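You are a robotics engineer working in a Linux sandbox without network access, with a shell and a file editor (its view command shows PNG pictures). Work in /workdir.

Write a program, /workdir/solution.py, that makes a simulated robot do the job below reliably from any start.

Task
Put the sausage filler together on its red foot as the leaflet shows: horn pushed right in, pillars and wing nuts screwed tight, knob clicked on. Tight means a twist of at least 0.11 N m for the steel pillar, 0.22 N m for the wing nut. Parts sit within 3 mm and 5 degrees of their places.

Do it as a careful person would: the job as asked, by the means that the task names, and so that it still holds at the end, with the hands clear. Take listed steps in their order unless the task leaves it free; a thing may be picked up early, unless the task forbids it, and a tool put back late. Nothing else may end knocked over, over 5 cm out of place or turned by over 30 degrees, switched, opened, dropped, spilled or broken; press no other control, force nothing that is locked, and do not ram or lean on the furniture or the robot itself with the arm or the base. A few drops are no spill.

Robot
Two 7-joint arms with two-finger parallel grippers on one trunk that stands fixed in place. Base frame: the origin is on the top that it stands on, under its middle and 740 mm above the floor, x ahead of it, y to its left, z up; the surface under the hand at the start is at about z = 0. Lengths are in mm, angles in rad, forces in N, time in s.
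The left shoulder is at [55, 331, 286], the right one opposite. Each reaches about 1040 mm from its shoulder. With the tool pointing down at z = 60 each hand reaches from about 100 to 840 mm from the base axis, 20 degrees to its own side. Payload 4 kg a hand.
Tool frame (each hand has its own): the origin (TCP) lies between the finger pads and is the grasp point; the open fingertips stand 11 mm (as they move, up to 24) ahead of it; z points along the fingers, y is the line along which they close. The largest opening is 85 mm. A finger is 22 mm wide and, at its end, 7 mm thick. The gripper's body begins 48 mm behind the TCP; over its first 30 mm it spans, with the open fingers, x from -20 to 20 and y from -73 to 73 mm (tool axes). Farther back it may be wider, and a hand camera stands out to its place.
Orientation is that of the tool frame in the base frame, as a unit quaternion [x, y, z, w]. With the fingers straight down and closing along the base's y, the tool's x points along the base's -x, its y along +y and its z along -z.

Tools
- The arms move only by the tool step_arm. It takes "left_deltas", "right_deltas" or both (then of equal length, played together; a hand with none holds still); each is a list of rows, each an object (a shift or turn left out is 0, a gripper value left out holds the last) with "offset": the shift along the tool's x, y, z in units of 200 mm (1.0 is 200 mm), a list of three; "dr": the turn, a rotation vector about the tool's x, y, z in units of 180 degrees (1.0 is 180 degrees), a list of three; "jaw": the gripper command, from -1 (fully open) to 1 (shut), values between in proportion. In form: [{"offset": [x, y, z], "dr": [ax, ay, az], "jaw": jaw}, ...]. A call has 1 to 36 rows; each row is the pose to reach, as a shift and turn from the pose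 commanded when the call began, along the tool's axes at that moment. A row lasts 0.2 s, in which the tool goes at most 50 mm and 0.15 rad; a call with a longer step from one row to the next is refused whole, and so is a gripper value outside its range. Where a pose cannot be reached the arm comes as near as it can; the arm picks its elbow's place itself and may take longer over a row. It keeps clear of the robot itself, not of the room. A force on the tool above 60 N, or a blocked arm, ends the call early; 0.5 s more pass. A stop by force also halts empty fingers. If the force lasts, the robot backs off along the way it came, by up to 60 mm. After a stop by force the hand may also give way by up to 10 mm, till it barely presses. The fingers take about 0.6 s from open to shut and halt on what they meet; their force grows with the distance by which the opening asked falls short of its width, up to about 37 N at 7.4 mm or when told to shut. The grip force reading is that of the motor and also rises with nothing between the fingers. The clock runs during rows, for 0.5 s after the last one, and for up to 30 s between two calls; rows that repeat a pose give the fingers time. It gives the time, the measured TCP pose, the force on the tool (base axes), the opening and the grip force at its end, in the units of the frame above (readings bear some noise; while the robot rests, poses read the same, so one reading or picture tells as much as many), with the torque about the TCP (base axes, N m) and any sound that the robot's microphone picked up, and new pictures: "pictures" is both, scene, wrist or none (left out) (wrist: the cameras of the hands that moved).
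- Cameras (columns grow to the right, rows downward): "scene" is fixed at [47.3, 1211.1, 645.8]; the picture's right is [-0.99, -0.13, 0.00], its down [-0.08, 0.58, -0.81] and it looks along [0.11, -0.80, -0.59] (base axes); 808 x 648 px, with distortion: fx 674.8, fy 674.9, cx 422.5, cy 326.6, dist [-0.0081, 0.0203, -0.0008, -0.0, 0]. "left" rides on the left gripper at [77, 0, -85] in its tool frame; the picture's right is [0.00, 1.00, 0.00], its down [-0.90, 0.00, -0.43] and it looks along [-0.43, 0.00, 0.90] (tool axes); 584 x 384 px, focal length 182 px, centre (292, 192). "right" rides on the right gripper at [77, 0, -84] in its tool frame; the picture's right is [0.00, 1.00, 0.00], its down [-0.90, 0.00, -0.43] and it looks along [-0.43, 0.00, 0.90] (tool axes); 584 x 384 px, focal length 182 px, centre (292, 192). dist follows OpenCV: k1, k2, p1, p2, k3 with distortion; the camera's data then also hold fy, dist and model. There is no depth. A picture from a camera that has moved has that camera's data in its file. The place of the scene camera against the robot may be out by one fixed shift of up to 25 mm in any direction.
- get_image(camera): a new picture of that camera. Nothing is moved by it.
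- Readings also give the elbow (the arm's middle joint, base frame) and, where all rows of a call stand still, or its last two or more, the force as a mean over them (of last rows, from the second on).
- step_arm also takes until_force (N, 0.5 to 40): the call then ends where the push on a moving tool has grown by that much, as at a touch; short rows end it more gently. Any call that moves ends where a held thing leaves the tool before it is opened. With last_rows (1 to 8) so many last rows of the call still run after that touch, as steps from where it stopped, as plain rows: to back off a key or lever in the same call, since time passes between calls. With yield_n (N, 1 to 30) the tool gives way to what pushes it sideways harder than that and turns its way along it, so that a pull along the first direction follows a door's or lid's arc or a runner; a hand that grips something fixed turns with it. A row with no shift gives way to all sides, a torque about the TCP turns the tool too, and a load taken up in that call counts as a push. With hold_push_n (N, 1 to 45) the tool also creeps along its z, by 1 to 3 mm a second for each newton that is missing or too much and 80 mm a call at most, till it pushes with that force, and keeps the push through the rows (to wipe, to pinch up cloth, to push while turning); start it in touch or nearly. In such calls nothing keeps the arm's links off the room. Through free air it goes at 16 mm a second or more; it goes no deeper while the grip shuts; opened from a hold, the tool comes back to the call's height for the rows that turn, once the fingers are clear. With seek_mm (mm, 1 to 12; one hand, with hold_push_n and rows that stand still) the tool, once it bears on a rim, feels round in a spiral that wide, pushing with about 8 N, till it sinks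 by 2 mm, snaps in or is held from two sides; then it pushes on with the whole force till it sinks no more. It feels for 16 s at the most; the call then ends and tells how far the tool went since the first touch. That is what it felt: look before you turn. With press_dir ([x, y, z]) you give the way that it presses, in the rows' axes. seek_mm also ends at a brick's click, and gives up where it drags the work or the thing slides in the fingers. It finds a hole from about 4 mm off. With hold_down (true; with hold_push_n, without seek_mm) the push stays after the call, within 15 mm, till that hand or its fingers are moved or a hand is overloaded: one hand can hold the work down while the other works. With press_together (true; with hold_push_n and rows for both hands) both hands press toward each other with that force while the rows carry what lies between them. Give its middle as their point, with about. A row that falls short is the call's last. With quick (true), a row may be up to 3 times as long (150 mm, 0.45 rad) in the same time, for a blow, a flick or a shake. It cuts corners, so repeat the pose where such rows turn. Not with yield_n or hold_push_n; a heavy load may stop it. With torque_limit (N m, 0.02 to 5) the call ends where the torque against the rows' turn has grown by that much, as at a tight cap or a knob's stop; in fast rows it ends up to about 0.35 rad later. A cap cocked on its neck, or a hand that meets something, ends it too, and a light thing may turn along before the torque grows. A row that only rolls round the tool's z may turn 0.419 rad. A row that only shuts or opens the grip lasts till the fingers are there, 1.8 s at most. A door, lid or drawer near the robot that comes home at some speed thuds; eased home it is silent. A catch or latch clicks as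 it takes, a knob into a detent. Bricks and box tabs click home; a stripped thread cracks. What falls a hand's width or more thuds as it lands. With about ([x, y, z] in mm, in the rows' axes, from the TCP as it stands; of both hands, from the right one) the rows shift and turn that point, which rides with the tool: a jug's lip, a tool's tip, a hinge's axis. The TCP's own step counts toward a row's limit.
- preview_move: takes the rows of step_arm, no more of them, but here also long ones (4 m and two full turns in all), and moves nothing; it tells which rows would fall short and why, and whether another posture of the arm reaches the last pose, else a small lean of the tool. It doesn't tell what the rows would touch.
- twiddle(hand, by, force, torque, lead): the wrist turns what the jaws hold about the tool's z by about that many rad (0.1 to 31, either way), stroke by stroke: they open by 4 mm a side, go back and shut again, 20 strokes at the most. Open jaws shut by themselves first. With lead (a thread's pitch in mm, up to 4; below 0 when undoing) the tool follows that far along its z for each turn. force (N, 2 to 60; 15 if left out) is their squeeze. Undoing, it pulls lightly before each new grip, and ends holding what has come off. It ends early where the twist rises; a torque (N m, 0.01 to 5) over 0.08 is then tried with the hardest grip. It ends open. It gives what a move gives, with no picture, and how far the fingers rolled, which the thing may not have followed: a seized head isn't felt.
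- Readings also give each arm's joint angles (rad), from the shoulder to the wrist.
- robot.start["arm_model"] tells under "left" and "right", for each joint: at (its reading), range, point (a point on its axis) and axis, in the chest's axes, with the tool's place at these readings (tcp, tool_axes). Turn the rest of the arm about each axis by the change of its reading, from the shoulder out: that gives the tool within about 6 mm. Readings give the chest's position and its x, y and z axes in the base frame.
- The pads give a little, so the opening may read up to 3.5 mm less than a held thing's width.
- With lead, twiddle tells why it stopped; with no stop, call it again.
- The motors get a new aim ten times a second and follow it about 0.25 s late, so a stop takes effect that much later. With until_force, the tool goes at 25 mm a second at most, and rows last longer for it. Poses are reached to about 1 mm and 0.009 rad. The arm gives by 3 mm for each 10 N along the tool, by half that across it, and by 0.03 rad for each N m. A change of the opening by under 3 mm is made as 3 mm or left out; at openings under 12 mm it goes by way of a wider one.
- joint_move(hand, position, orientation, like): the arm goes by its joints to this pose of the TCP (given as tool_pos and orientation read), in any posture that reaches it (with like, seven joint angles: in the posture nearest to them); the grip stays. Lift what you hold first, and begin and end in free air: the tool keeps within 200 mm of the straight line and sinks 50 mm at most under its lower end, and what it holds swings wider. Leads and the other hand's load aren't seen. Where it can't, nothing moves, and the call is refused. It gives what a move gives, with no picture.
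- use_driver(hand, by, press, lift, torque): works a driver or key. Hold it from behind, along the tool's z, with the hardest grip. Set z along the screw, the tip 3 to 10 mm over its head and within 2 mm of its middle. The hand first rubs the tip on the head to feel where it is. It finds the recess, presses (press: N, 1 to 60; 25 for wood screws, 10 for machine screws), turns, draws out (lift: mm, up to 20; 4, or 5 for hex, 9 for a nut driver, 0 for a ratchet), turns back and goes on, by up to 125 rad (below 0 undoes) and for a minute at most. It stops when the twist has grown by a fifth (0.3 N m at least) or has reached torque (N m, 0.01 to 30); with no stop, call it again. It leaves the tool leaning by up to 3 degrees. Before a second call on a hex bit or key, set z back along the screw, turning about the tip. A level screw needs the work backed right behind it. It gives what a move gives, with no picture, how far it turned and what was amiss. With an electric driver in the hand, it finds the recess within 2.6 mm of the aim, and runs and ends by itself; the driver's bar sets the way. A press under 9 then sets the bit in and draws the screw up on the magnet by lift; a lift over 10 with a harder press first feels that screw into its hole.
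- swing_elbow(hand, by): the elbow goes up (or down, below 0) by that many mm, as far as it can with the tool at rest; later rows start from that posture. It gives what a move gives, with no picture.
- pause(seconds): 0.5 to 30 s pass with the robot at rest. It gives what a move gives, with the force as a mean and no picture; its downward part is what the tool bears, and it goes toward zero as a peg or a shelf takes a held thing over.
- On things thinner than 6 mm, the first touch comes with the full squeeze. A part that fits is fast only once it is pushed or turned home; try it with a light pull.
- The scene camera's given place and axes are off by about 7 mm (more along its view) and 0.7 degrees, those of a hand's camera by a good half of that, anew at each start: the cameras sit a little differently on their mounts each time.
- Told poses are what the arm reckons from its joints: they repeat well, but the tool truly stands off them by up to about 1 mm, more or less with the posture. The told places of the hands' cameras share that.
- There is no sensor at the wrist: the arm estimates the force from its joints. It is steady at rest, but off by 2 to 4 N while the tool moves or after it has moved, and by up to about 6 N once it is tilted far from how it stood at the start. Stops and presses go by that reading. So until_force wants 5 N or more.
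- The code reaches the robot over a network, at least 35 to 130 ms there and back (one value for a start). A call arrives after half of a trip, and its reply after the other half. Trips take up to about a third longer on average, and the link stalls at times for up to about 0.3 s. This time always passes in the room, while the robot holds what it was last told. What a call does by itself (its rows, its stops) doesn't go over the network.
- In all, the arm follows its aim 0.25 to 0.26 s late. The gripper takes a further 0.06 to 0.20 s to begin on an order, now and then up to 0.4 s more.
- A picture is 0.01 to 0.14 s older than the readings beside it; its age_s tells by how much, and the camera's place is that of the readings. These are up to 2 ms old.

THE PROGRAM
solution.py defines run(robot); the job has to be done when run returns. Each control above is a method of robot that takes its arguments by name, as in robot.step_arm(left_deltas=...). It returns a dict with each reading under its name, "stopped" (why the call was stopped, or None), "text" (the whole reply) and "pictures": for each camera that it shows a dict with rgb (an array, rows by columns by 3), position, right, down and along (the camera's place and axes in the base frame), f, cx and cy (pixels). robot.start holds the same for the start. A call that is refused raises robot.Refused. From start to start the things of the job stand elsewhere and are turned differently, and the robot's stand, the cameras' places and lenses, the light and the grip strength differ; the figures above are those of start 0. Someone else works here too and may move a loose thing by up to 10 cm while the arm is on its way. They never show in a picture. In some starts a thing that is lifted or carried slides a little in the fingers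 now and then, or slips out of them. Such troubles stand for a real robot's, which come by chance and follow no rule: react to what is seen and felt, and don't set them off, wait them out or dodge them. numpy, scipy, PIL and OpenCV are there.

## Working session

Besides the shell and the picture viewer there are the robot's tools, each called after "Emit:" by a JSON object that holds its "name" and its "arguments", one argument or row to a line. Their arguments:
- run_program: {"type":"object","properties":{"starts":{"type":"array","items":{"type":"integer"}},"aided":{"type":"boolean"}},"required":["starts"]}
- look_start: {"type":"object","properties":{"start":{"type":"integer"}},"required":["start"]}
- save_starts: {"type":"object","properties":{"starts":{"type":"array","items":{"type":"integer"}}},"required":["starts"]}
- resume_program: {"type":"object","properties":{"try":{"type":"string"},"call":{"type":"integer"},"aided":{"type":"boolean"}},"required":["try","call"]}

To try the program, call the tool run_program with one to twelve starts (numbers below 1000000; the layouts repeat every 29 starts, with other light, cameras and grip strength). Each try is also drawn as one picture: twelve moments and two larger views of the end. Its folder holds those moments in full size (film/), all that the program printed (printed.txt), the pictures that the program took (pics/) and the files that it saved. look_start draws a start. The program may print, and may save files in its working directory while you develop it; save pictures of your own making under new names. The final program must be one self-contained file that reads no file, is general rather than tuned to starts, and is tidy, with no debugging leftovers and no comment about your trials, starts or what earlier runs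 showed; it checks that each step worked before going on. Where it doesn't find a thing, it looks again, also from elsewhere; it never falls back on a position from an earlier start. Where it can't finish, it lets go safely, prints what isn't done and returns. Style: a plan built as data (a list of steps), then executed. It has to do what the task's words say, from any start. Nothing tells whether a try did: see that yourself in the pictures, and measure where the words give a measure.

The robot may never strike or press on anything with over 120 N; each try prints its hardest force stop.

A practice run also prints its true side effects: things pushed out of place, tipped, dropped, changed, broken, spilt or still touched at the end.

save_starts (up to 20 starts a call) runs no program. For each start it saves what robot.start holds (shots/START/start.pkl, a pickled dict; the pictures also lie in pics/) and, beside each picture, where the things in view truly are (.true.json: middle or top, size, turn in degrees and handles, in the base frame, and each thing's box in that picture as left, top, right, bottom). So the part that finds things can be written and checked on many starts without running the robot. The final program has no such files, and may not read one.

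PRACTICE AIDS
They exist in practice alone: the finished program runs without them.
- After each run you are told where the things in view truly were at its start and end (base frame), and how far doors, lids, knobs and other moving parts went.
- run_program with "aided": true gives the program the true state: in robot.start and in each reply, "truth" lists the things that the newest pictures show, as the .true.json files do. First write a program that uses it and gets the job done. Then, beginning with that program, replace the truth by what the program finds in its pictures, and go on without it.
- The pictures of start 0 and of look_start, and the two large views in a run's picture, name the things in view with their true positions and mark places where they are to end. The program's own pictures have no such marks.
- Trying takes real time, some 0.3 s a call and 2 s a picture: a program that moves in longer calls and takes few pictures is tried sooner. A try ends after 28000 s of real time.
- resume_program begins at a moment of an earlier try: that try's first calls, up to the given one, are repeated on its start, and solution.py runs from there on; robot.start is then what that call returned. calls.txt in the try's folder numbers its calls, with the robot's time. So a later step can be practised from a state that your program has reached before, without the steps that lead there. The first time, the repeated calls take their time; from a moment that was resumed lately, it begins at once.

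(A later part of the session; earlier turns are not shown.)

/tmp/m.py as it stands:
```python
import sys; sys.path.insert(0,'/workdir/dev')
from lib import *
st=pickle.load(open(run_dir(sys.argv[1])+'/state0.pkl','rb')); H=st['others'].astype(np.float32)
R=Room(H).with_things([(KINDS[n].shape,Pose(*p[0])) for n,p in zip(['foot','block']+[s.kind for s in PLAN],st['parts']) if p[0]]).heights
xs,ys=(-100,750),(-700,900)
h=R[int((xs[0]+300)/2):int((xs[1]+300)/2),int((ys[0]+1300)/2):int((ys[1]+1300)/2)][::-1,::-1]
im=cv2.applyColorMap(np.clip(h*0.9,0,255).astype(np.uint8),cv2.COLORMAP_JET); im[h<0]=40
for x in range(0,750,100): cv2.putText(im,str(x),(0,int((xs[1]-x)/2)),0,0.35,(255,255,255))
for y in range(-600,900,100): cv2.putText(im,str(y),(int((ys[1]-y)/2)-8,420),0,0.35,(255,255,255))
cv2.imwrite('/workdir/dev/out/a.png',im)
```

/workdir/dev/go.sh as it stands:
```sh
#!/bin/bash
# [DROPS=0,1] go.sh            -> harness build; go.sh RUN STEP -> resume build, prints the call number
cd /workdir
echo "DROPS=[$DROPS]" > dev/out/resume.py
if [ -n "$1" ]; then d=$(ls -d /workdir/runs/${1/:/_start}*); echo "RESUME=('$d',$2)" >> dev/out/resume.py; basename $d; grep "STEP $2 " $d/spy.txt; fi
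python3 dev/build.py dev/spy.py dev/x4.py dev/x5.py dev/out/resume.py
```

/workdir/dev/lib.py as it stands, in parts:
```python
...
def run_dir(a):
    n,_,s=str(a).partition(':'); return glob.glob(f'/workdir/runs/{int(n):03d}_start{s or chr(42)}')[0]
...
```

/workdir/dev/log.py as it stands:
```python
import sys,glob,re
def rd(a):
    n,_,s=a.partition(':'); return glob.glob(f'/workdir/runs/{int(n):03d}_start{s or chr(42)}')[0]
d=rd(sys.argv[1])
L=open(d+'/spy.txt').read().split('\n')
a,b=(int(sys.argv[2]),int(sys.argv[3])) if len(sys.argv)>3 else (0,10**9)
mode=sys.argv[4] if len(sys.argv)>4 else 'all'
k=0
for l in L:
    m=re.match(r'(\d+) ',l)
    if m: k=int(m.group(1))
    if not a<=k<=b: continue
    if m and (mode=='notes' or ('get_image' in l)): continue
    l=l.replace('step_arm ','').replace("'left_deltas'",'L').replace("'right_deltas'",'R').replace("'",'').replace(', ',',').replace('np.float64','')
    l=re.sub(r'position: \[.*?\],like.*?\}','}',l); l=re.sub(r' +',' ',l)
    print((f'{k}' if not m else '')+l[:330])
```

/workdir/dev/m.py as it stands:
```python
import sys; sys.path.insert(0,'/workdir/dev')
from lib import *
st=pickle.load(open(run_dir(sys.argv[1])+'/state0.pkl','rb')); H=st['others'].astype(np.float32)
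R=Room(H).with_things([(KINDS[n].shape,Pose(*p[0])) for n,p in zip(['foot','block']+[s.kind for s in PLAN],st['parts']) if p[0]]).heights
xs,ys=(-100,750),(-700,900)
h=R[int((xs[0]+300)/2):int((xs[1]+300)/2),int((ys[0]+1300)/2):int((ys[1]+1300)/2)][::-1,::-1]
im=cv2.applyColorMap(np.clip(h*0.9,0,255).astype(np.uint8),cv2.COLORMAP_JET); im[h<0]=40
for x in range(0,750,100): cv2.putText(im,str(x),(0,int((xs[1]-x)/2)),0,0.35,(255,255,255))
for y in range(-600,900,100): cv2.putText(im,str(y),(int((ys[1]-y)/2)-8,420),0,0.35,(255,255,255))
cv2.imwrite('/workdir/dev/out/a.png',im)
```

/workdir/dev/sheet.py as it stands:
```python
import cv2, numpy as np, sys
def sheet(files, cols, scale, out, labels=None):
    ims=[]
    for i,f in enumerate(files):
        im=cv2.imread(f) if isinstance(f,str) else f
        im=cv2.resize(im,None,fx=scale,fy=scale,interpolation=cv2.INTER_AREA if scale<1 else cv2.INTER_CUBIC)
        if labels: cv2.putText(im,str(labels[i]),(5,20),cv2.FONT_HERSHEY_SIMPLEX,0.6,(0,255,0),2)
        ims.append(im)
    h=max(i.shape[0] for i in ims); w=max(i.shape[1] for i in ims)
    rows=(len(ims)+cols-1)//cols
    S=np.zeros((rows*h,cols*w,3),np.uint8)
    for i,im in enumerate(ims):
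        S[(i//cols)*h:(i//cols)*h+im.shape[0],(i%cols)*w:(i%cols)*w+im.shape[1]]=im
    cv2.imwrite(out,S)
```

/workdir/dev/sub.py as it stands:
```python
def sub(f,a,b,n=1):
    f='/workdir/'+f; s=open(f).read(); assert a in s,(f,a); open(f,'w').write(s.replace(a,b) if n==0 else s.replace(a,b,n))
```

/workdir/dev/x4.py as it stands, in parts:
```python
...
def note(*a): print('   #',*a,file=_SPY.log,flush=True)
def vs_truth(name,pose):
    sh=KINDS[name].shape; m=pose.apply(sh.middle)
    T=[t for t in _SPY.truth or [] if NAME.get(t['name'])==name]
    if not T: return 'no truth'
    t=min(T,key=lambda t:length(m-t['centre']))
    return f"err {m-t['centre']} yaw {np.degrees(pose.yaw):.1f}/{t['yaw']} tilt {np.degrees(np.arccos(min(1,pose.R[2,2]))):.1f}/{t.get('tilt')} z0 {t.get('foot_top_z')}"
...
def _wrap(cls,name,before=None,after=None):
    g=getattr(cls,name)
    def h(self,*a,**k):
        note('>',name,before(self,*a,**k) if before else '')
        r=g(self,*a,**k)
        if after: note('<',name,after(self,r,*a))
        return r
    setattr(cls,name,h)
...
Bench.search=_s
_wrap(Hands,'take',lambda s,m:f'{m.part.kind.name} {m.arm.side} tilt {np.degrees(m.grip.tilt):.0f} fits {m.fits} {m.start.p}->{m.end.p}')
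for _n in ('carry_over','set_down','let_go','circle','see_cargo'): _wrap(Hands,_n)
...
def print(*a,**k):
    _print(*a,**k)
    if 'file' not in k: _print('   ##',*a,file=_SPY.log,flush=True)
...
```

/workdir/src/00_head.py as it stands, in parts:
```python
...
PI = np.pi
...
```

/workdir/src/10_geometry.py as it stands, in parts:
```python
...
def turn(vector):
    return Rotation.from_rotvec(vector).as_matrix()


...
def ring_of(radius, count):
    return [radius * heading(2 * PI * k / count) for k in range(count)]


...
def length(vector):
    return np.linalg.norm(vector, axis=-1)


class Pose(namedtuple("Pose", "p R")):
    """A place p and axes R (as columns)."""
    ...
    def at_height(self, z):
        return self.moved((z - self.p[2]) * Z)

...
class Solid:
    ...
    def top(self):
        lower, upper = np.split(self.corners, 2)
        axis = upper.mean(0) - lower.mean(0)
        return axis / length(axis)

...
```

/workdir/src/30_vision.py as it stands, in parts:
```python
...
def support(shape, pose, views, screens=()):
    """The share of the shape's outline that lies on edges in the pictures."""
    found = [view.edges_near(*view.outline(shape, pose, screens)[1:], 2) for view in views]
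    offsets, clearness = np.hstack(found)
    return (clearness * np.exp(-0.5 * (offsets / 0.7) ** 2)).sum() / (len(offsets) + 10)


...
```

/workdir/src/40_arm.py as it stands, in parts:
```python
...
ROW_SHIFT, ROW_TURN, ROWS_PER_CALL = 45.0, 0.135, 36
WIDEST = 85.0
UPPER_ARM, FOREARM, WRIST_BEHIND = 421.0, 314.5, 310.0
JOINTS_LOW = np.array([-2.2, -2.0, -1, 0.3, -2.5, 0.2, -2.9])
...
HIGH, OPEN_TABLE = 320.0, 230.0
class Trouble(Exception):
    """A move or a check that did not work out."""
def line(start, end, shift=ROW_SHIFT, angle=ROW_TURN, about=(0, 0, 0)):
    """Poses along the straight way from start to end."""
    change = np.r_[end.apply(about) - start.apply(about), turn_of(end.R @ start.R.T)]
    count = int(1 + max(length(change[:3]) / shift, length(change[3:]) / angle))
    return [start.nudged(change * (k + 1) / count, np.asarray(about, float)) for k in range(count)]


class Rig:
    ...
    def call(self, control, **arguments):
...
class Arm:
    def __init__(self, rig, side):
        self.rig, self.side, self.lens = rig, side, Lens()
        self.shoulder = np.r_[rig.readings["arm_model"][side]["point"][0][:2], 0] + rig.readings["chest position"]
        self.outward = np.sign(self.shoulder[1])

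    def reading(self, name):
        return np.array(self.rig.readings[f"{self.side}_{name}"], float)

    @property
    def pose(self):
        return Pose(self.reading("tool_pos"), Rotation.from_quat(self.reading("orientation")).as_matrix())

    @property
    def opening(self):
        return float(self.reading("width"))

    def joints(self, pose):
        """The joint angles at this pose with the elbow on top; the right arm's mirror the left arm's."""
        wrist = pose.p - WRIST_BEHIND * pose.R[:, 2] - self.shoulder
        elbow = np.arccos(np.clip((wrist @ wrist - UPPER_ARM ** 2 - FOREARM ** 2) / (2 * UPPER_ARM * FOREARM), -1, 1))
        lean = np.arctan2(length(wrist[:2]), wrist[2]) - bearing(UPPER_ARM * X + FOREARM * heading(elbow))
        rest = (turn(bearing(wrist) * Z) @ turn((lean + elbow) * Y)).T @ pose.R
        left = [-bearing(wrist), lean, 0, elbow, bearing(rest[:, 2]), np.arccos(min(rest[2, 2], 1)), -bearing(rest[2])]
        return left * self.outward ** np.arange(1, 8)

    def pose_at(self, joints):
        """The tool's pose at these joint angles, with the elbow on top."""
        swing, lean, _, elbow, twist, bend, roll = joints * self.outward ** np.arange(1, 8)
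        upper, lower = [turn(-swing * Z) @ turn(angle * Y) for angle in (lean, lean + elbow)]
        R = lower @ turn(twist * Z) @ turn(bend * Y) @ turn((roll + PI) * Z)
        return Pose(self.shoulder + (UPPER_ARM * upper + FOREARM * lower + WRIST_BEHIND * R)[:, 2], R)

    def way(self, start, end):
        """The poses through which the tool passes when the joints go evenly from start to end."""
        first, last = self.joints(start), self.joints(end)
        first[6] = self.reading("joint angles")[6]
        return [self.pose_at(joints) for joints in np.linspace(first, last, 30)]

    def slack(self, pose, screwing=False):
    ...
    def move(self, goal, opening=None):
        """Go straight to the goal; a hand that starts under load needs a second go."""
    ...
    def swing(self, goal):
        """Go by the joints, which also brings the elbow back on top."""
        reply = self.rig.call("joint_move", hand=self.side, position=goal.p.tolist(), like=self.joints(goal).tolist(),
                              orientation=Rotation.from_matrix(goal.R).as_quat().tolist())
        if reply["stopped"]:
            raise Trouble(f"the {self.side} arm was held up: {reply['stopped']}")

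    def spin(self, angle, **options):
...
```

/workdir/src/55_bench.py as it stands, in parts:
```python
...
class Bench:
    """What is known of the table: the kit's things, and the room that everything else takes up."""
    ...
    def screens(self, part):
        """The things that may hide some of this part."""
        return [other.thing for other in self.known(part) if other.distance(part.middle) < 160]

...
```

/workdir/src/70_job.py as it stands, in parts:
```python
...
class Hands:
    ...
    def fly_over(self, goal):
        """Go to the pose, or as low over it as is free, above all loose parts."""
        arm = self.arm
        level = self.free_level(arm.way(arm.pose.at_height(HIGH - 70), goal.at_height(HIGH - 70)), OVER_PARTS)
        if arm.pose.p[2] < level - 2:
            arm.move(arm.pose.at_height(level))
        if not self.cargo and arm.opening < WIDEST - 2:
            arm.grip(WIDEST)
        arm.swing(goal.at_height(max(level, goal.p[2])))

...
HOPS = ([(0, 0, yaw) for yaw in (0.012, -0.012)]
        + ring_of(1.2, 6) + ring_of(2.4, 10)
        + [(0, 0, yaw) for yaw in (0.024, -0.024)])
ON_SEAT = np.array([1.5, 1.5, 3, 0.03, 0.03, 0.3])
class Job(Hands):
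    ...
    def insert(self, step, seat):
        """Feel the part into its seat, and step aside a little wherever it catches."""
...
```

View /workdir/dev/out/a.png

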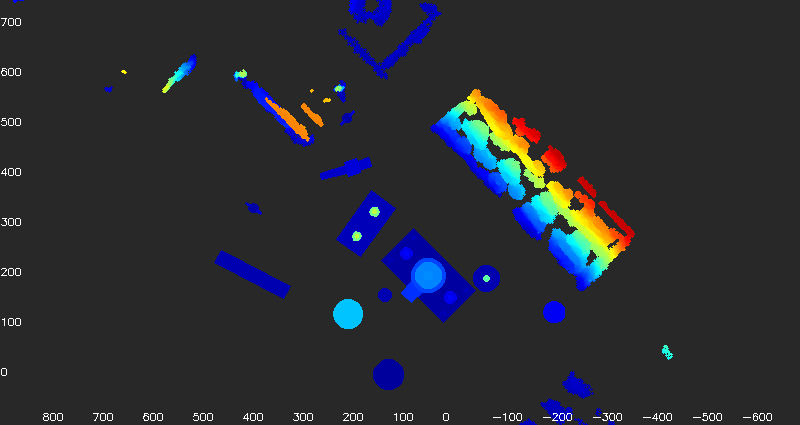

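```bash
cd /workdir && python3 - <<'EOF'
import sys; sys.path.insert(0,'dev')
from sub import sub
sub('src/40_arm.py','''    def way(self, start, end):
        """The poses through which the tool passes when the joints go evenly from start to end."""
        first, last = self.joints(start), self.joints(end)
        first[6] = self.reading("joint angles")[6]
        return [self.pose_at(joints) for joints in np.linspace(first, last, 30)]
''','''    def way(self, start, end, count=30):
        """The poses through which the tool passes when the joints go evenly from start to end."""
        first, last = self.joints(start), self.joints(end)
        first[6] = self.reading("joint angles")[6]
        return [self.pose_at(joints) for joints in np.linspace(first, last, count)]
''')
sub('src/40_arm.py','''        """Go by the joints, which also brings the elbow back on top."""
        reply = self.rig.call("joint_move", hand=self.side, position=goal.p.tolist(), like=self.joints(goal).tolist(),
                              orientation=Rotation.from_matrix(goal.R).as_quat().tolist())
        if reply["stopped"]:
            raise Trouble(f"the {self.side} arm was held up: {reply['stopped']}")
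''','''        """Go by the joints, which also brings the elbow back on top; in legs that stay near a straight line."""
        legs = 1 + int(abs(self.joints(goal)[0] - self.joints(self.pose)[0]) / LONGEST_LEG)
        for pose in self.way(self.pose, goal, legs + 1)[1:]:
            reply = self.rig.call("joint_move", hand=self.side, position=pose.p.tolist(), like=self.joints(pose).tolist(),
                                  orientation=Rotation.from_matrix(pose.R).as_quat().tolist())
            if reply["stopped"]:
                raise Trouble(f"the {self.side} arm was held up: {reply['stopped']}")
''')
sub('src/40_arm.py','WIDEST = 85.0\n','LONGEST_LEG = 1.2\nWIDEST = 85.0\n')
# quieter log: only the chosen fit of confirm / see_cargo
sub('dev/x4.py',"_wrap(Hands,'take'",'''_conf=Bench.confirm
def _c(self,part,views):
    before=part.middle; _quiet[0]=1; _conf(self,part,views); _quiet[0]=0
    note('confirm',part.kind.name,f'n={len(views)}','LOST' if part.lost else f'sup={support(part.kind.shape,part.pose,views,self.screens(part)):.2f} moved {part.middle-before}',vs_truth(part.kind.name,part.pose))
Bench.confirm=_c
_wrap(Hands,'take\'''')
EOF
python3 dev/log.py 42:79 138 200 | cut -c1-200; python3 dev/log.py 42:69 150 200 | grep -v 'sup=0.[0-4]' | cut -c1-200
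```

```text
138 326.5 {L: 1} p=[307.3,179.1,124.8] F=[-0.4,-0.6,1.0] T=[0.15,-0.36,0.01] w=16.7 g=36.0 q=0.52,0.26,-0.03,2.27,0.02,0.60,2.55 
138 # > insert 
138 # > carry_over 
139 327.9 {L: 4} p=[307.2,179.8,286.8] F=[-0.6,0.3,-3.1] T=[-0.14,-0.22,0.03] w=16.7 g=36.0 q=0.48,-0.01,-0.06,1.94,0.00,1.21,2.57 
140 336.8 joint_move {hand: left,} p=[261.5,-42.6,286.7] F=[0.2,0.3,-2.4] T=[0.06,-0.09,-0.17] w=16.7 g=36.3 q=1.06,0.30,-0.01,1.56,0.00,1.28,-0.28 
141 342.2 {L: 24,until_force: 9} p=[261.4,-41.6,169.9] F=[0.1,-0.4,-1.5] T=[0.06,-0.27,0.01] w=16.7 g=36.4 q=1.06,0.43,-0.02,1.79,0.02,0.93,-0.30 
141 # feel False short [0.58 0.43 0.1 ] [261.73 -41.47 61.1 ]
142 342.9 {L: 1} p=[260.4,-41.9,165.6] F=[-0.3,-1.1,-1.3] T=[0.22,-0.21,-0.16] w=16.7 g=35.8 q=1.05,0.43,-0.03,1.80,0.01,0.92,-0.30 
142 # > see_cargo 
143 # fit pillar n=1 sup=0.61 moved [ 0.58 -0.35 0.05] err [ 0.72 -1.04 0.22] yaw 135.1/46.0 tilt 0.7/1 z0 [57.0,202.0]
143 # fit pillar n=1 sup=0.61 moved [ 1.14 -0.88 1.15] err [ 1.27 -1.57 1.32] yaw 135.1/46.0 tilt 0.4/1 z0 [57.0,202.0]
143 # fit pillar n=1 sup=0.51 moved [ 0.97 -0.75 -0.48] err [ 1.11 -1.44 -5.31] yaw 135.0/46.0 tilt 0.9/1 z0 [57.0,202.0]
143 # fit pillar n=1 sup=0.49 moved [ 0.89 -0.69 0.27] err [ 1.02 -1.38 -9.56] yaw 135.0/46.0 tilt 0.2/1 z0 [57.0,202.0]
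144 343.8 {L: 1} p=[260.6,-42.2,160.5] F=[-0.8,-0.9,-0.3] T=[0.12,-0.19,0.05] w=16.7 g=35.6 q=1.05,0.45,-0.02,1.79,0.01,0.92,-0.30 
145 344.6 {L: 1} p=[260.5,-41.5,155.7] F=[-0.3,-0.9,-1.6] T=[0.13,-0.17,0.1] w=16.7 g=35.1 q=1.04,0.46,-0.03,1.80,0.01,0.90,-0.29 
146 345.3 {L: 1} p=[260.9,-42.9,151.6] F=[-0.5,-0.5,-1.5] T=[0.14,-0.19,0.01] w=16.7 g=36.4 q=1.05,0.47,-0.03,1.80,0.01,0.90,-0.29 
147 346.9 {L: 8,until_force: 6} p=[260.6,-42.1,147.0] F=[0.7,-0.3,-1.2] T=[0.07,-0.03,-0.26] w=16.7 g=35.6 q=1.05,0.47,-0.03,1.81,0.01,0.89,-0.29 stopped in row 5 (left hand): the force on the tool ch
147 # feel True short [-0.05 -0.03 11.25] [260.64 -41.45 38.25]
148 347.8 {L: 1} p=[260.7,-41.8,154.8] F=[0.4,0.3,-1.6] T=[-0.15,0.17,-0.05] w=16.7 g=35.8 q=1.05,0.46,-0.03,1.80,0.01,0.91,-0.29 
149 348.5 {L: 1} p=[260.6,-42.5,155.0] F=[-0.2,0.0,-1.7] T=[-0.01,-0.19,-0.12] w=16.7 g=35.7 q=1.04,0.46,-0.03,1.80,0.00,0.90,-0.30 
150 349.3 {L: 1} p=[260.7,-41.6,150.7] F=[-0.3,-0.2,-0.6] T=[-0.01,-0.19,0.06] w=16.7 g=36.0 q=1.05,0.47,-0.03,1.80,0.01,0.90,-0.30 
151 350.9 {L: 8,until_force: 6} p=[260.6,-41.7,147.0] F=[-0.3,0.0,-1.0] T=[0.12,-0.13,-0.08] w=16.7 g=35.7 q=1.05,0.47,-0.03,1.81,0.01,0.89,-0.30 stopped in row 5 (left hand): the force on the tool ch
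151 # feel True short [-0.05 0.37 11.25] [260.45 -40.95 38.25]
152 352.4 {L: 1} p=[260.6,-41.6,154.6] F=[-1.1,-0.5,-2.7] T=[0.08,-0.37,-0.02] w=16.7 g=35.6 q=1.05,0.46,-0.03,1.80,0.01,0.91,-0.30 
153 353.1 {L: 1} p=[259.9,-41.9,154.5] F=[0.5,-0.5,-2.5] T=[0.13,0.0,-0.11] w=16.7 g=35.5 q=1.05,0.45,-0.04,1.81,0.02,0.89,-0.29 
154 353.9 {L: 1} p=[260.9,-42.5,151.3] F=[-0.4,-0.8,-1.9] T=[0.0,-0.16,0.11] w=16.7 g=36.0 q=1.04,0.47,-0.04,1.80,0.01,0.90,-0.28 
155 355.5 {L: 8,until_force: 6} p=[260.5,-42.0,147.1] F=[0.9,-0.8,-2.0] T=[0.19,0.12,-0.06] w=16.7 g=35.3 q=1.04,0.47,-0.04,1.80,0.01,0.89,-0.28 stopped in row 5 (left hand): the force on the tool cha
155 # feel True short [-0.14 0.06 11.35] [260.34 -41.27 38.35]
155
150 318.5 {L: 1} p=[313.1,309.0,156.0] F=[-0.2,0.2,-2.1] T=[0.1,0.07,0.11] w=16.8 g=42.8 q=-0.01,0.12,-0.05,2.31,-0.03,0.71,-1.84 
151 319.3 {L: 1} p=[312.1,308.4,150.4] F=[0.1,0.6,-0.5] T=[-0.06,0.03,0.22] w=16.8 g=42.9 q=0.00,0.13,-0.06,2.33,-0.03,0.68,-1.85 
152 321.0 {L: 8,until_force: 6} p=[312.9,308.3,146.1] F=[-0.8,-0.4,-1.2] T=[0.05,-0.22,0.06] w=16.8 g=42.9 q=0.00,0.14,-0.05,2.34,-0.03,0.66,-1.85 stopped in row 5 (left hand): the force on the tool c
152 # feel True short [ 0.46 -0.44 11. ] [312.73 307.68 38. ]
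153 321.8 {L: 1} p=[312.5,308.6,154.0] F=[-0.3,-1.2,-2.4] T=[0.11,0.04,0.08] w=16.8 g=42.6 q=0.00,0.12,-0.05,2.33,-0.03,0.69,-1.85 
154 322.6 {L: 1} p=[312.1,308.6,154.3] F=[-1.2,-0.3,-3.6] T=[-0.03,-0.18,0.16] w=16.8 g=43.1 q=0.01,0.12,-0.05,2.32,-0.01,0.70,-1.89 
155 323.6 {L: 1} p=[313.1,308.7,149.5] F=[0.6,-1.3,-1.8] T=[0.19,0.07,0.1] w=16.8 g=42.9 q=-0.00,0.14,-0.05,2.33,-0.03,0.68,-1.85 
156 325.1 {L: 8,until_force: 6} p=[312.9,308.4,146.1] F=[0.8,-0.6,-0.8] T=[0.08,0.23,0.15] w=16.8 g=42.7 q=0.00,0.14,-0.05,2.33,-0.03,0.67,-1.86 stopped in row 5 (left hand): the force on the tool cha
156 # feel True short [ 0.47 -0.35 11. ] [311.95 307.83 38.01]
157 326.0 {L: 1} p=[312.2,308.5,154.2] F=[-0.1,-0.7,-0.5] T=[0.1,0.13,-0.07] w=16.8 g=42.8 q=0.00,0.12,-0.05,2.32,-0.03,0.70,-1.86 
158 326.8 {L: 1} p=[312.7,308.6,154.3] F=[-0.5,-0.5,-1.2] T=[0.08,-0.01,0.09] w=16.8 g=42.3 q=0.00,0.12,-0.05,2.33,-0.03,0.69,-1.85 
159 327.6 {L: 1} p=[312.5,309.7,149.6] F=[-0.1,-1.6,-1.3] T=[0.15,0.04,-0.03] w=16.8 g=42.6 q=0.00,0.13,-0.05,2.33,-0.03,0.67,-1.83 
160 329.3 {L: 8,until_force: 6} p=[311.6,308.6,143.6] F=[-1.8,-0.2,-1.5] T=[-0.05,0.2,0.13] w=16.8 g=42.6 q=0.01,0.15,-0.05,2.34,-0.02,0.66,-1.84 stopped in row 5 (left hand): the force on the tool ch
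160 # feel True short [-0.84 -0.13 8.5 ] [310.47 308.49 35.51]
160 # > catch_thread 
161 334.5 {L: 23,hold_push_n: 8} p=[310.9,307.7,141.3] F=[-0.8,-2.8,7.2] T=[0.06,0.46,0.01] w=16.8 g=43.0 q=-0.38,0.19,-0.55,2.33,0.19,0.66,0.88 
162 336.1 {L: 5,until_force: 18} p=[310.9,307.7,141.4] F=[4.4,-3.8,-13.6] T=[0.13,0.31,0.05] w=16.8 g=42.4 q=-0.38,0.19,-0.55,2.33,0.19,0.66,0.89 
162 # feel False short [ 0. 0. -6.9] [311.92 307.6 33.31]
162 # < catch_thread True
162 # > let_go 
163 337.6 {L: 1} p=[311.1,307.7,141.4] F=[1.0,-1.6,0.9] T=[0.25,0.14,0.05] w=29.6 g=0.1 q=-0.38,0.19,-0.55,2.33,0.19,0.66,0.89 
164 338.4 {L: 1} p=[311.4,308.8,145.6] F=[0.4,-0.3,-1.3] T=[0.05,0.06,-0.03] w=29.6 g=0.1 q=-0.41,0.17,-0.56,2.33,0.15,0.67,0.94 
165 401.3 twiddle {hand: left,by: 28,force: 20,torque: 0.3,lead: 1.25} p=[310.6,308.1,142.8] F=[0.2,-0.8,-1.0] T=[0.05,0.05,-0.01] w=26.0 g=0.0 q=-0.88,1.04,-1.83,2.32,1.01,1.39,3.06 fingers rolled: 1
166 421.4 twiddle {hand: left,by: 28,force: 20,torque: 0.3,lead: 1.25} p=[310.7,308.6,143.0] F=[-0.2,-1.7,0.9] T=[0.48,0.11,0.19] w=26.0 g=0.0 q=-0.87,0.36,-1.18,2.32,0.52,0.75,0.94 fingers rolled: 0.
167 432.8 twiddle {hand: left,by: 28,force: 20,torque: 0.3,lead: 1.25} p=[310.5,308.7,142.9] F=[-0.1,0.1,-0.3] T=[-0.03,0.04,-0.01] w=26.0 g=0.1 q=-0.86,0.36,-1.18,2.32,0.51,0.74,0.95 fingers rolled: 
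167 # > shows_in_place 
168 433.7 {L: 1} p=[310.8,309.2,172.9] F=[-0.4,-0.8,-1.0] T=[0.21,-0.18,-0.01] w=26.0 g=0.0 q=-1.02,0.29,-1.31,2.27,0.39,0.84,1.08 
169 434.9 {L: 1} p=[311.0,308.1,172.6] F=[-1.0,-0.8,-1.4] T=[0.2,-0.03,0.02] w=85.2 g=0.2 q=-1.02,0.29,-1.31,2.27,0.40,0.84,1.07 
170 # fit pillar n=1 sup=0.59 moved [-0.3 -0.68 -1.63] err [ 1.65 -0.4 -1.43] yaw 89.0/-1.0 tilt 1.7/0 z0 [30.0,175.0]
170 ## pillar: done
170 # =========== STEP 2 pillar at spy call 170
170 # > take pillar left tilt 0 fits True [306.26 518.25 16. ]->[311.74 432.28 30. ]
171 436.5 {L: 1} p=[311.1,308.2,210.6] F=[0.2,-0.4,-0.8] T=[0.09,0.17,0.11] w=85.2 g=0.0 q=-1.27,0.21,-1.52,2.19,0.27,0.96,1.22 
172 448.2 joint_move {hand: left,} p=[306.3,518.2,210.4] F=[-0.9,-0.9,0.3] T=[0.28,-0.09,0.02] w=85.2 g=0.0 q=-0.66,0.13,-0.00,2.06,-0.00,0.95,-2.61 
174 449.9 {L: 1} p=[305.9,517.1,210.3] F=[-0.1,-1.0,0.0] T=[0.18,0.04,0.01] w=30.0 g=0.1 q=-0.66,0.13,-0.01,2.07,0.00,0.94,-2.60 
175 452.1 {L: 8,until_force: 9} p=[305.2,516.5,172.7] F=[0.3,0.1,0.0] T=[0.08,0.14,0.05] w=30.0 g=0.1 q=-0.65,0.20,-0.00,2.13,0.01,0.82,-2.60 
175 # feel False short [-0.33 -0.25 -0.25] 
176 453.0 {L: 1} p=[305.7,516.6,169.5] F=[0.0,-0.4,0.8] T=[0.14,0.01,0.0] w=30.0 g=0.0 q=-0.66,0.20,-0.00,2.14,-0.01,0.80,-2.58 
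177 # fit pillar n=1 sup=0.50 moved [ 0.07 -0.14 0. ] err [ 1.6 -0.39 0.2 ] yaw 6.1/-82.0 tilt 0.0/0 z0 [16.0,161.0]
177 # fit pillar n=1 sup=0.50 moved [-3.29 -0.09 0. ] err [ 1.74 -0.34 0.2 ] yaw 7.2/-82.0 tilt 0.0/0 z0 [16.0,161.0]
177 # fit pillar n=1 sup=0.50 moved [-1.62 2.91 0. ] err [ 1.67 -0.37 0.2 ] yaw 6.5/-82.0 tilt 0.0/0 z0 [16.0,161.0]
178 455.7 {L: 9,until_force: 9} p=[306.0,516.6,127.3] F=[-0.3,-0.8,1.4] T=[0.09,0.01,0.14] w=30.0 g=0.0 q=-0.64,0.29,0.02,2.21,-0.00,0.64,-2.60 
178 # feel False short [ 0.33 -0.03 -0.65] 
179 456.6 {L: 1} p=[305.8,516.6,124.2] F=[0.2,-0.2,1.4] T=[-0.06,0.08,0.2] w=30.0 g=0.0 q=-0.64,0.30,0.02,2.22,-0.01,0.63,-2.60 
180 457.8 {L: 1} p=[305.9,516.7,124.3] F=[-0.1,0.4,1.4] T=[0.0,0.07,0.22] w=16.8 g=42.6 q=-0.64,0.30,0.02,2.22,-0.00,0.62,-2.60 
180 # > insert 
180 # > carry_over 
181 459.2 {L: 4} p=[304.7,517.3,287.2] F=[-0.3,0.9,-2.9] T=[-0.12,0.02,0.03] w=16.8 g=42.3 q=-0.61,0.03,0.05,1.90,0.00,1.21,-2.60 
182 463.4 joint_move {hand: left,} p=[311.9,432.3,286.2] F=[0.8,0.2,-2.6] T=[-0.01,0.26,0.04] w=16.8 g=42.6 q=-0.46,-0.05,-0.06,1.98,-0.01,1.22,-1.44 
183 468.8 {L: 24,until_force: 9} p=[312.6,432.3,169.4] F=[-1.2,0.1,-0.5] T=[-0.06,-0.17,0.01] w=16.8 g=43.0 q=-0.45,0.12,-0.06,2.24,0.00,0.77,-1.45 
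183 # feel False short [0.8 0.25 0.1 ] [312.99 432.37 61.1 ]
184 469.7 {L: 1} p=[311.3,431.8,165.6] F=[0.5,-0.4,-0.6] T=[0.17,0.04,-0.01] w=16.8 g=42.0 q=-0.44,0.13,-0.06,2.25,0.02,0.75,-1.46 
184 # > see_cargo 
185 # fit pillar n=1 sup=0.55 moved [-0.83 1.4 -0.03] err [-0.41 0.48 -0.01] yaw -74.1/-165.0 tilt 1.2/0 z0 [57.0,201.0]
185 # fit pillar n=1 sup=0.54 moved [-0.77 1.2 -0.4 ] err [-0.35 0.28 -0.39] yaw -74.1/-165.0 tilt 1.4/0 z0 [57.0,201.0]
185 # fit pillar n=1 sup=0.52 moved [-1.03 2.27 1.74] err [-0.62 1.35 -3.24] yaw -74.2/-165.0 tilt 0.6/0 z0 [57.0,201.0]
186 470.7 {L: 1} p=[312.9,431.5,158.9] F=[1.1,-0.2,-1.5] T=[0.03,0.29,0.07] w=16.8 g=42.4 q=-0.46,0.15,-0.06,2.25,-0.02,0.74,-1.40 
187 471.5 {L: 1} p=[311.9,431.3,156.1] F=[-0.5,0.3,-0.9] T=[0.05,0.01,0.04] w=16.8 g=42.6 q=-0.46,0.16,-0.06,2.26,-0.02,0.73,-1.40 
188 472.3 {L: 1} p=[313.3,430.7,150.5] F=[0.1,-0.5,-0.9] T=[0.11,0.0,0.03] w=16.8 g=42.5 q=-0.40,0.17,0.00,2.27,-0.02,0.71,-1.40 
189 474.0 {L: 8,until_force: 6} p=[313.3,431.3,146.2] F=[-0.2,0.4,-1.3] T=[0.01,-0.02,-0.03] w=16.8 g=42.9 q=-0.40,0.18,0.00,2.28,-0.03,0.69,-1.38 stopped in row 5 (left hand): the force on the tool c
189 # feel True short [ 0.73 0. 10.84] [312.57 432.36 37.84]
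190 474.8 {L: 1} p=[313.0,430.9,153.9] F=[-0.9,-0.2,-2.4] T=[0.21,-0.15,0.05] w=16.8 g=43.0 q=-0.40,0.16,0.00,2.27,-0.03,0.72,-1.38 
191 475.6 {L: 1} p=[312.4,432.1,154.5] F=[-0.9,-0.9,-2.1] T=[0.25,-0.08,0.04] w=16.8 g=42.6 q=-0.40,0.16,0.01,2.27,-0.03,0.72,-1.40 
192 476.5 {L: 1} p=[312.9,430.8,150.6] F=[-0.1,0.3,-2.2] T=[-0.12,-0.02,-0.01] w=16.8 g=42.8 q=-0.40,0.17,0.01,2.27,-0.03,0.70,-1.40 
193 477.9 {L: 8,until_force: 6} p=[312.6,430.8,146.5] F=[-1.0,0.0,-0.2] T=[0.02,0.16,0.2] w=16.8 g=42.4 q=-0.40,0.18,0.01,2.28,-0.03,0.69,-1.40 stopped in row 4 (left hand): the force on the tool chan
193 # feel True short [ 0.01 -0.51 11.14] [312.14 431.89 38.14]
194 478.8 {L: 1} p=[312.4,430.6,154.6] F=[0.7,-0.8,-1.8] T=[0.02,0.26,0.01] w=16.8 g=42.6 q=-0.40,0.16,0.01,2.27,-0.03,0.72,-1.40 
195 479.6 {L: 1} p=[312.3,431.7,154.1] F=[0.2,-0.6,-2.0] T=[0.09,0.15,0.02] w=16.8 g=42.7 q=-0.40,0.17,0.01,2.26,-0.03,0.73,-1.37 
196 480.4 {L: 1} p=[313.6,431.0,150.7] F=[-0.5,-0.1,-0.9] T=[-0.03,-0.01,0.03] w=16.8 g=42.8 q=-0.40,0.17,0.01,2.27,-0.03,0.70,-1.37 
197 482.1 {L: 8,until_force: 6} p=[313.0,430.7,146.4] F=[-0.6,-0.8,-2.2] T=[-0.03,0.03,0.07] w=16.8 g=42.8 q=-0.40,0.18,0.01,2.28,-0.03,0.69,-1.37 stopped in row 5 (left hand): the force on the tool c
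197 # feel True short [ 0.44 -0.59 11.04] [312.29 431.77 38.04]
197
```

```bash
cd /workdir/dev && cat > sag.py <<'EOF'
from lib import *
import re
def fk(j,out,sh):
    swing,lean,sw,elbow,twist,bend,roll=j*out**np.arange(1,8)
    upper=turn(-swing*Z)@turn(lean*Y); lower=upper@turn(-sw*Z)@turn(elbow*Y)
    R=lower@turn(twist*Z)@turn(bend*Y)@turn((roll+PI)*Z)
    return Pose(sh+(UPPER_ARM*upper+FOREARM*lower+WRIST_BEHIND*R)[:,2],R)
for run in sys.argv[1:]:
    last={}
    for l in open(run_dir(run)+'/spy.txt'):
        m=re.match(r'(\d+) \S+ (\w+) (\{.*?\}) p=(\[.*?\]).* q=(\S+)',l)
        if not m: continue
        side='left' if 'left' in m[3] else 'right'; q=np.array(eval(m[5])); p=np.array(eval(m[4])); out=1 if side=='left' else -1; sh=np.array([55,331*out,286.])
        if m[2]=='joint_move' and side in last:
            q0,p0=last[side]; P=np.array([fk(j,out,sh).p for j in np.linspace(q0,q,21)]); T=max(np.arccos(-fk(j,out,sh).R[2,2]) for j in np.linspace(q0,q,21))
            u=(P[-1]-P[0]); t=np.clip((P-P[0])@u/(u@u+1e-9),0,1); dev=length(P-P[0]-t[:,None]*u).max(); sag=min(P[0,2],P[-1,2])-P[:,2].min()
            if abs(q0[2])>0.4 or sag>8 or dev>150: print(run,m[1],side,'q3 %.2f'%q0[2],'fkerr',(P[0]-p0).round(),'sag %.0f dev %.0f tilt %.2f'%(sag,dev,T),p0.round(),p.round())
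        last[side]=(q,p)
EOF
python3 sag.py 41:58 42:59 42:69
```

```text
41:58 3 left q3 -0.03 fkerr [-24.  15.   2.] sag 0 dev 196 tilt 0.02 [310. 680. 360.] [335. -30. 330.]
41:58 23 left q3 0.57 fkerr [  23. -305.    1.] sag 0 dev 54 tilt 0.08 [285. 510. 330.] [335. 570. 330.]
41:58 36 right q3 0.02 fkerr [ 8.  8. -1.] sag 0 dev 180 tilt 0.02 [ 310. -680.  360.] [335.  30. 330.]
41:58 56 right q3 0.56 fkerr [ 23. 298.  -2.] sag 0 dev 55 tilt 0.08 [ 284. -510.  330.] [ 336. -570.  330.]
41:58 142 left q3 -1.53 fkerr [-526. -177.   62.] sag 7 dev 251 tilt 0.66 [310. 408. 209.] [343. 634. 208.]
41:58 171 left q3 -0.70 fkerr [-426.   84.    9.] sag 10 dev 226 tilt 0.53 [310. 532. 222.] [146. 216. 222.]
41:58 181 left q3 -0.05 fkerr [ 6. 12.  0.] sag 21 dev 45 tilt 0.53 [144. 217. 255.] [311. 744. 254.]
41:58 191 left q3 1.02 fkerr [  -6. -813.  -25.] sag 16 dev 230 tilt 0.47 [310. 744. 221.] [273. 777. 221.]
42:59 3 left q3 0.05 fkerr [ 24. -20.  -1.] sag 0 dev 171 tilt 0.02 [310. 680. 360.] [334. -30. 330.]
42:59 23 left q3 0.56 fkerr [  25. -302.    1.] sag 0 dev 56 tilt 0.08 [285. 510. 331.] [335. 570. 330.]
42:59 36 right q3 0.03 fkerr [12. 15. -1.] sag 0 dev 174 tilt 0.02 [ 310. -680.  360.] [335.  30. 330.]
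42:59 56 right q3 0.58 fkerr [ 21. 307.   1.] sag 0 dev 52 tilt 0.08 [ 286. -510.  330.] [ 335. -570.  330.]
42:59 68 right q3 0.00 fkerr [-6. -0. -1.] sag 1 dev 292 tilt 0.44 [ 285. -870.  330.] [246.  35. 314.]
42:59 77 right q3 -0.06 fkerr [ 35. -24.  -2.] sag 0 dev 174 tilt 0.02 [246.  34. 308.] [ 310. -680.  359.]
42:59 78 left q3 0.03 fkerr [ 14. -13.  -1.] sag 0 dev 155 tilt 0.02 [310. 680. 360.] [230.  42. 248.]
42:59 87 left q3 0.00 fkerr [-5. -0. -0.] sag 0 dev 171 tilt 0.02 [230.  42. 246.] [310. 680. 360.]
42:59 88 right q3 0.03 fkerr [14. 13.  3.] sag 0 dev 235 tilt 0.10 [ 310. -680.  359.] [158. 129. 302.]
42:59 91 right q3 -0.06 fkerr [ 47. -17.  -4.] sag 0 dev 227 tilt 0.10 [158. 129. 302.] [ 310. -680.  360.]
42:59 127 right q3 0.05 fkerr [24. 25. -0.] sag 0 dev 207 tilt 0.08 [ 310. -680.  360.] [415. 194. 252.]
42:59 170 right q3 0.71 fkerr [  8. 331.   8.] sag 0 dev 69 tilt 0.25 [ 244. -509.  331.] [ 295. -570.  330.]
42:59 183 left q3 0.06 fkerr [ 32. -28.  -1.] sag 0 dev 156 tilt 0.04 [310. 680. 360.] [295. -30. 330.]
42:59 203 left q3 0.72 fkerr [   5. -330.    6.] sag 0 dev 66 tilt 0.25 [244. 510. 329.] [295. 570. 330.]
42:59 216 right q3 0.01 fkerr [ 1.  4. -1.] sag 0 dev 238 tilt 0.77 [ 311. -680.  360.] [329. 209. 298.]
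42:59 227 right q3 -0.01 fkerr [ 8. -9. -7.] sag 0 dev 221 tilt 0.77 [329. 207. 302.] [ 310. -680.  360.]
42:59 238 right q3 0.05 fkerr [24. 21.  2.] sag 0 dev 226 tilt 0.77 [ 310. -680.  360.] [331. 208. 322.]
42:59 249 right q3 -0.04 fkerr [ 25. -17.  -8.] sag 0 dev 234 tilt 0.74 [336. 218. 326.] [ 310. -680.  360.]
42:59 260 right q3 0.01 fkerr [ 2.  4. -1.] sag 0 dev 257 tilt 0.55 [ 310. -680.  360.] [328. 210. 292.]
42:59 263 right q3 0.02 fkerr [-22.   8.   4.] sag 0 dev 242 tilt 0.55 [329. 210. 292.] [ 309. -680.  360.]
42:59 274 right q3 0.05 fkerr [27. 23. -1.] sag 0 dev 230 tilt 0.78 [ 309. -680.  360.] [322. 215. 322.]
42:59 284 right q3 -0.02 fkerr [ 17. -10.  -5.] sag 0 dev 232 tilt 0.75 [324. 218. 325.] [ 310. -680.  360.]
42:69 3 left q3 0.02 fkerr [ 5. -6. -1.] sag 0 dev 176 tilt 0.01 [310. 680. 360.] [335. -30. 330.]
42:69 23 left q3 0.56 fkerr [  25. -302.   -1.] sag 0 dev 53 tilt 0.07 [284. 509. 329.] [335. 570. 330.]
42:69 36 right q3 0.03 fkerr [14. 13.  2.] sag 0 dev 175 tilt 0.02 [ 310. -680.  360.] [335.  30. 330.]
42:69 56 right q3 0.57 fkerr [ 22. 306.  -1.] sag 0 dev 54 tilt 0.06 [ 286. -511.  330.] [ 334. -570.  330.]
42:69 172 left q3 -1.52 fkerr [-526.   37.   24.] sag 10 dev 183 tilt 0.43 [311. 308. 211.] [306. 518. 210.]
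```

```bash
cd /workdir/dev && sed -i 's/turn(-sw\*Z)/turn(sw*Z)/; s/or dev>150/or 0/' sag.py && python3 sag.py 41:58 42:69 41:79 40:47
```

```text
41:58 23 left q3 0.57 fkerr [-11.   1.   0.] sag 0 dev 5 tilt 0.03 [285. 510. 330.] [335. 570. 330.]
41:58 56 right q3 0.56 fkerr [-14.   2.  -3.] sag 0 dev 5 tilt 0.03 [ 284. -510.  330.] [ 336. -570.  330.]
41:58 142 left q3 -1.53 fkerr [ 8. 14. -4.] sag 15 dev 21 tilt 0.10 [310. 408. 209.] [343. 634. 208.]
41:58 171 left q3 -0.70 fkerr [ 1.  9. -0.] sag 13 dev 93 tilt 0.53 [310. 532. 222.] [146. 216. 222.]
41:58 181 left q3 -0.05 fkerr [-5.  3. -0.] sag 36 dev 178 tilt 0.52 [144. 217. 255.] [311. 744. 254.]
41:58 191 left q3 1.02 fkerr [-16.   0.   8.] sag 27 dev 29 tilt 0.66 [310. 744. 221.] [273. 777. 221.]
42:69 23 left q3 0.56 fkerr [-9. -1. -2.] sag 0 dev 5 tilt 0.03 [284. 509. 329.] [335. 570. 330.]
42:69 56 right q3 0.57 fkerr [-12.   0.  -2.] sag 0 dev 5 tilt 0.03 [ 286. -511.  330.] [ 334. -570.  330.]
42:69 172 left q3 -1.52 fkerr [ 7. 10. -4.] sag 11 dev 18 tilt 0.06 [311. 308. 211.] [306. 518. 210.]
41:79 23 left q3 0.56 fkerr [-11.  -1.   0.] sag 0 dev 5 tilt 0.03 [286. 510. 330.] [335. 570. 330.]
41:79 56 right q3 0.56 fkerr [-11.  -0.  -2.] sag 0 dev 5 tilt 0.03 [ 284. -510.  330.] [ 335. -570.  330.]
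41:79 137 left q3 -0.81 fkerr [ 1. -7. -4.] sag 3 dev 19 tilt 0.08 [261. -42. 193.] [247. 178. 193.]
41:79 166 left q3 -1.18 fkerr [ 6. -7. -4.] sag 14 dev 16 tilt 0.07 [261.  82. 210.] [104. -12. 209.]
41:79 215 left q3 -0.56 fkerr [ 2. -2. -1.] sag 6 dev 6 tilt 0.37 [242.  46. 203.] [260.  21. 203.]
41:79 578 left q3 -0.97 fkerr [ 2. -7. -4.] sag 13 dev 18 tilt 0.06 [261. -42. 243.] [261. -42. 243.]
41:79 902 left q3 -0.70 fkerr [-1. -6. -3.] sag 5 dev 8 tilt 0.03 [260. -42. 243.] [261. -42. 243.]
41:79 929 left q3 -0.53 fkerr [-2. -6. -3.] sag 3 dev 84 tilt 0.35 [ 98. -74. 264.] [382. 291. 264.]
41:79 940 right q3 0.02 fkerr [-2.  1. -1.] sag 27 dev 294 tilt 0.79 [ 310. -680.  360.] [363. 281. 301.]
41:79 950 right q3 0.67 fkerr [ -1. -11.   3.] sag 10 dev 294 tilt 0.79 [361. 282. 300.] [ 310. -680.  360.]
41:79 972 right q3 -0.04 fkerr [-5. -2.  0.] sag 45 dev 292 tilt 0.79 [ 310. -679.  303.] [377. 286. 302.]
41:79 984 right q3 0.87 fkerr [-8. -6.  6.] sag 27 dev 299 tilt 0.79 [378. 287. 302.] [ 310. -680.  360.]
```

```bash
cd /workdir && python3 - <<'EOF'
import sys; sys.path.insert(0,'dev')
from sub import sub
sub('src/70_job.py','''        if arm.pose.p[2] < level - 2:
            arm.move(arm.pose.at_height(level))
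''','''        start = min(level + arm.sag, HIGH + 20)
        if arm.pose.p[2] < start - 5:
            arm.move(arm.pose.at_height(start))
''')
sub('src/40_arm.py','''    def joints(self, pose):''','''    @property
    def sag(self):
        """Height to spare for the dip that the tool makes while the elbow comes back on top."""
        return 30 * abs(self.reading("joint angles")[2])

    def joints(self, pose):''')
sub('src/70_job.py','''        + ring_of(1.2, 6) + ring_of(2.4, 10)
        + [(0, 0, yaw) for yaw in (0.024, -0.024)])''','''        + ring_of(1.2, 6) + ring_of(2.3, 10)
        + [(0, 0, yaw) for yaw in (0.024, -0.024)] + ring_of(3.4, 14))''')
EOF
dev/go.sh
```

```text
(no output)
```

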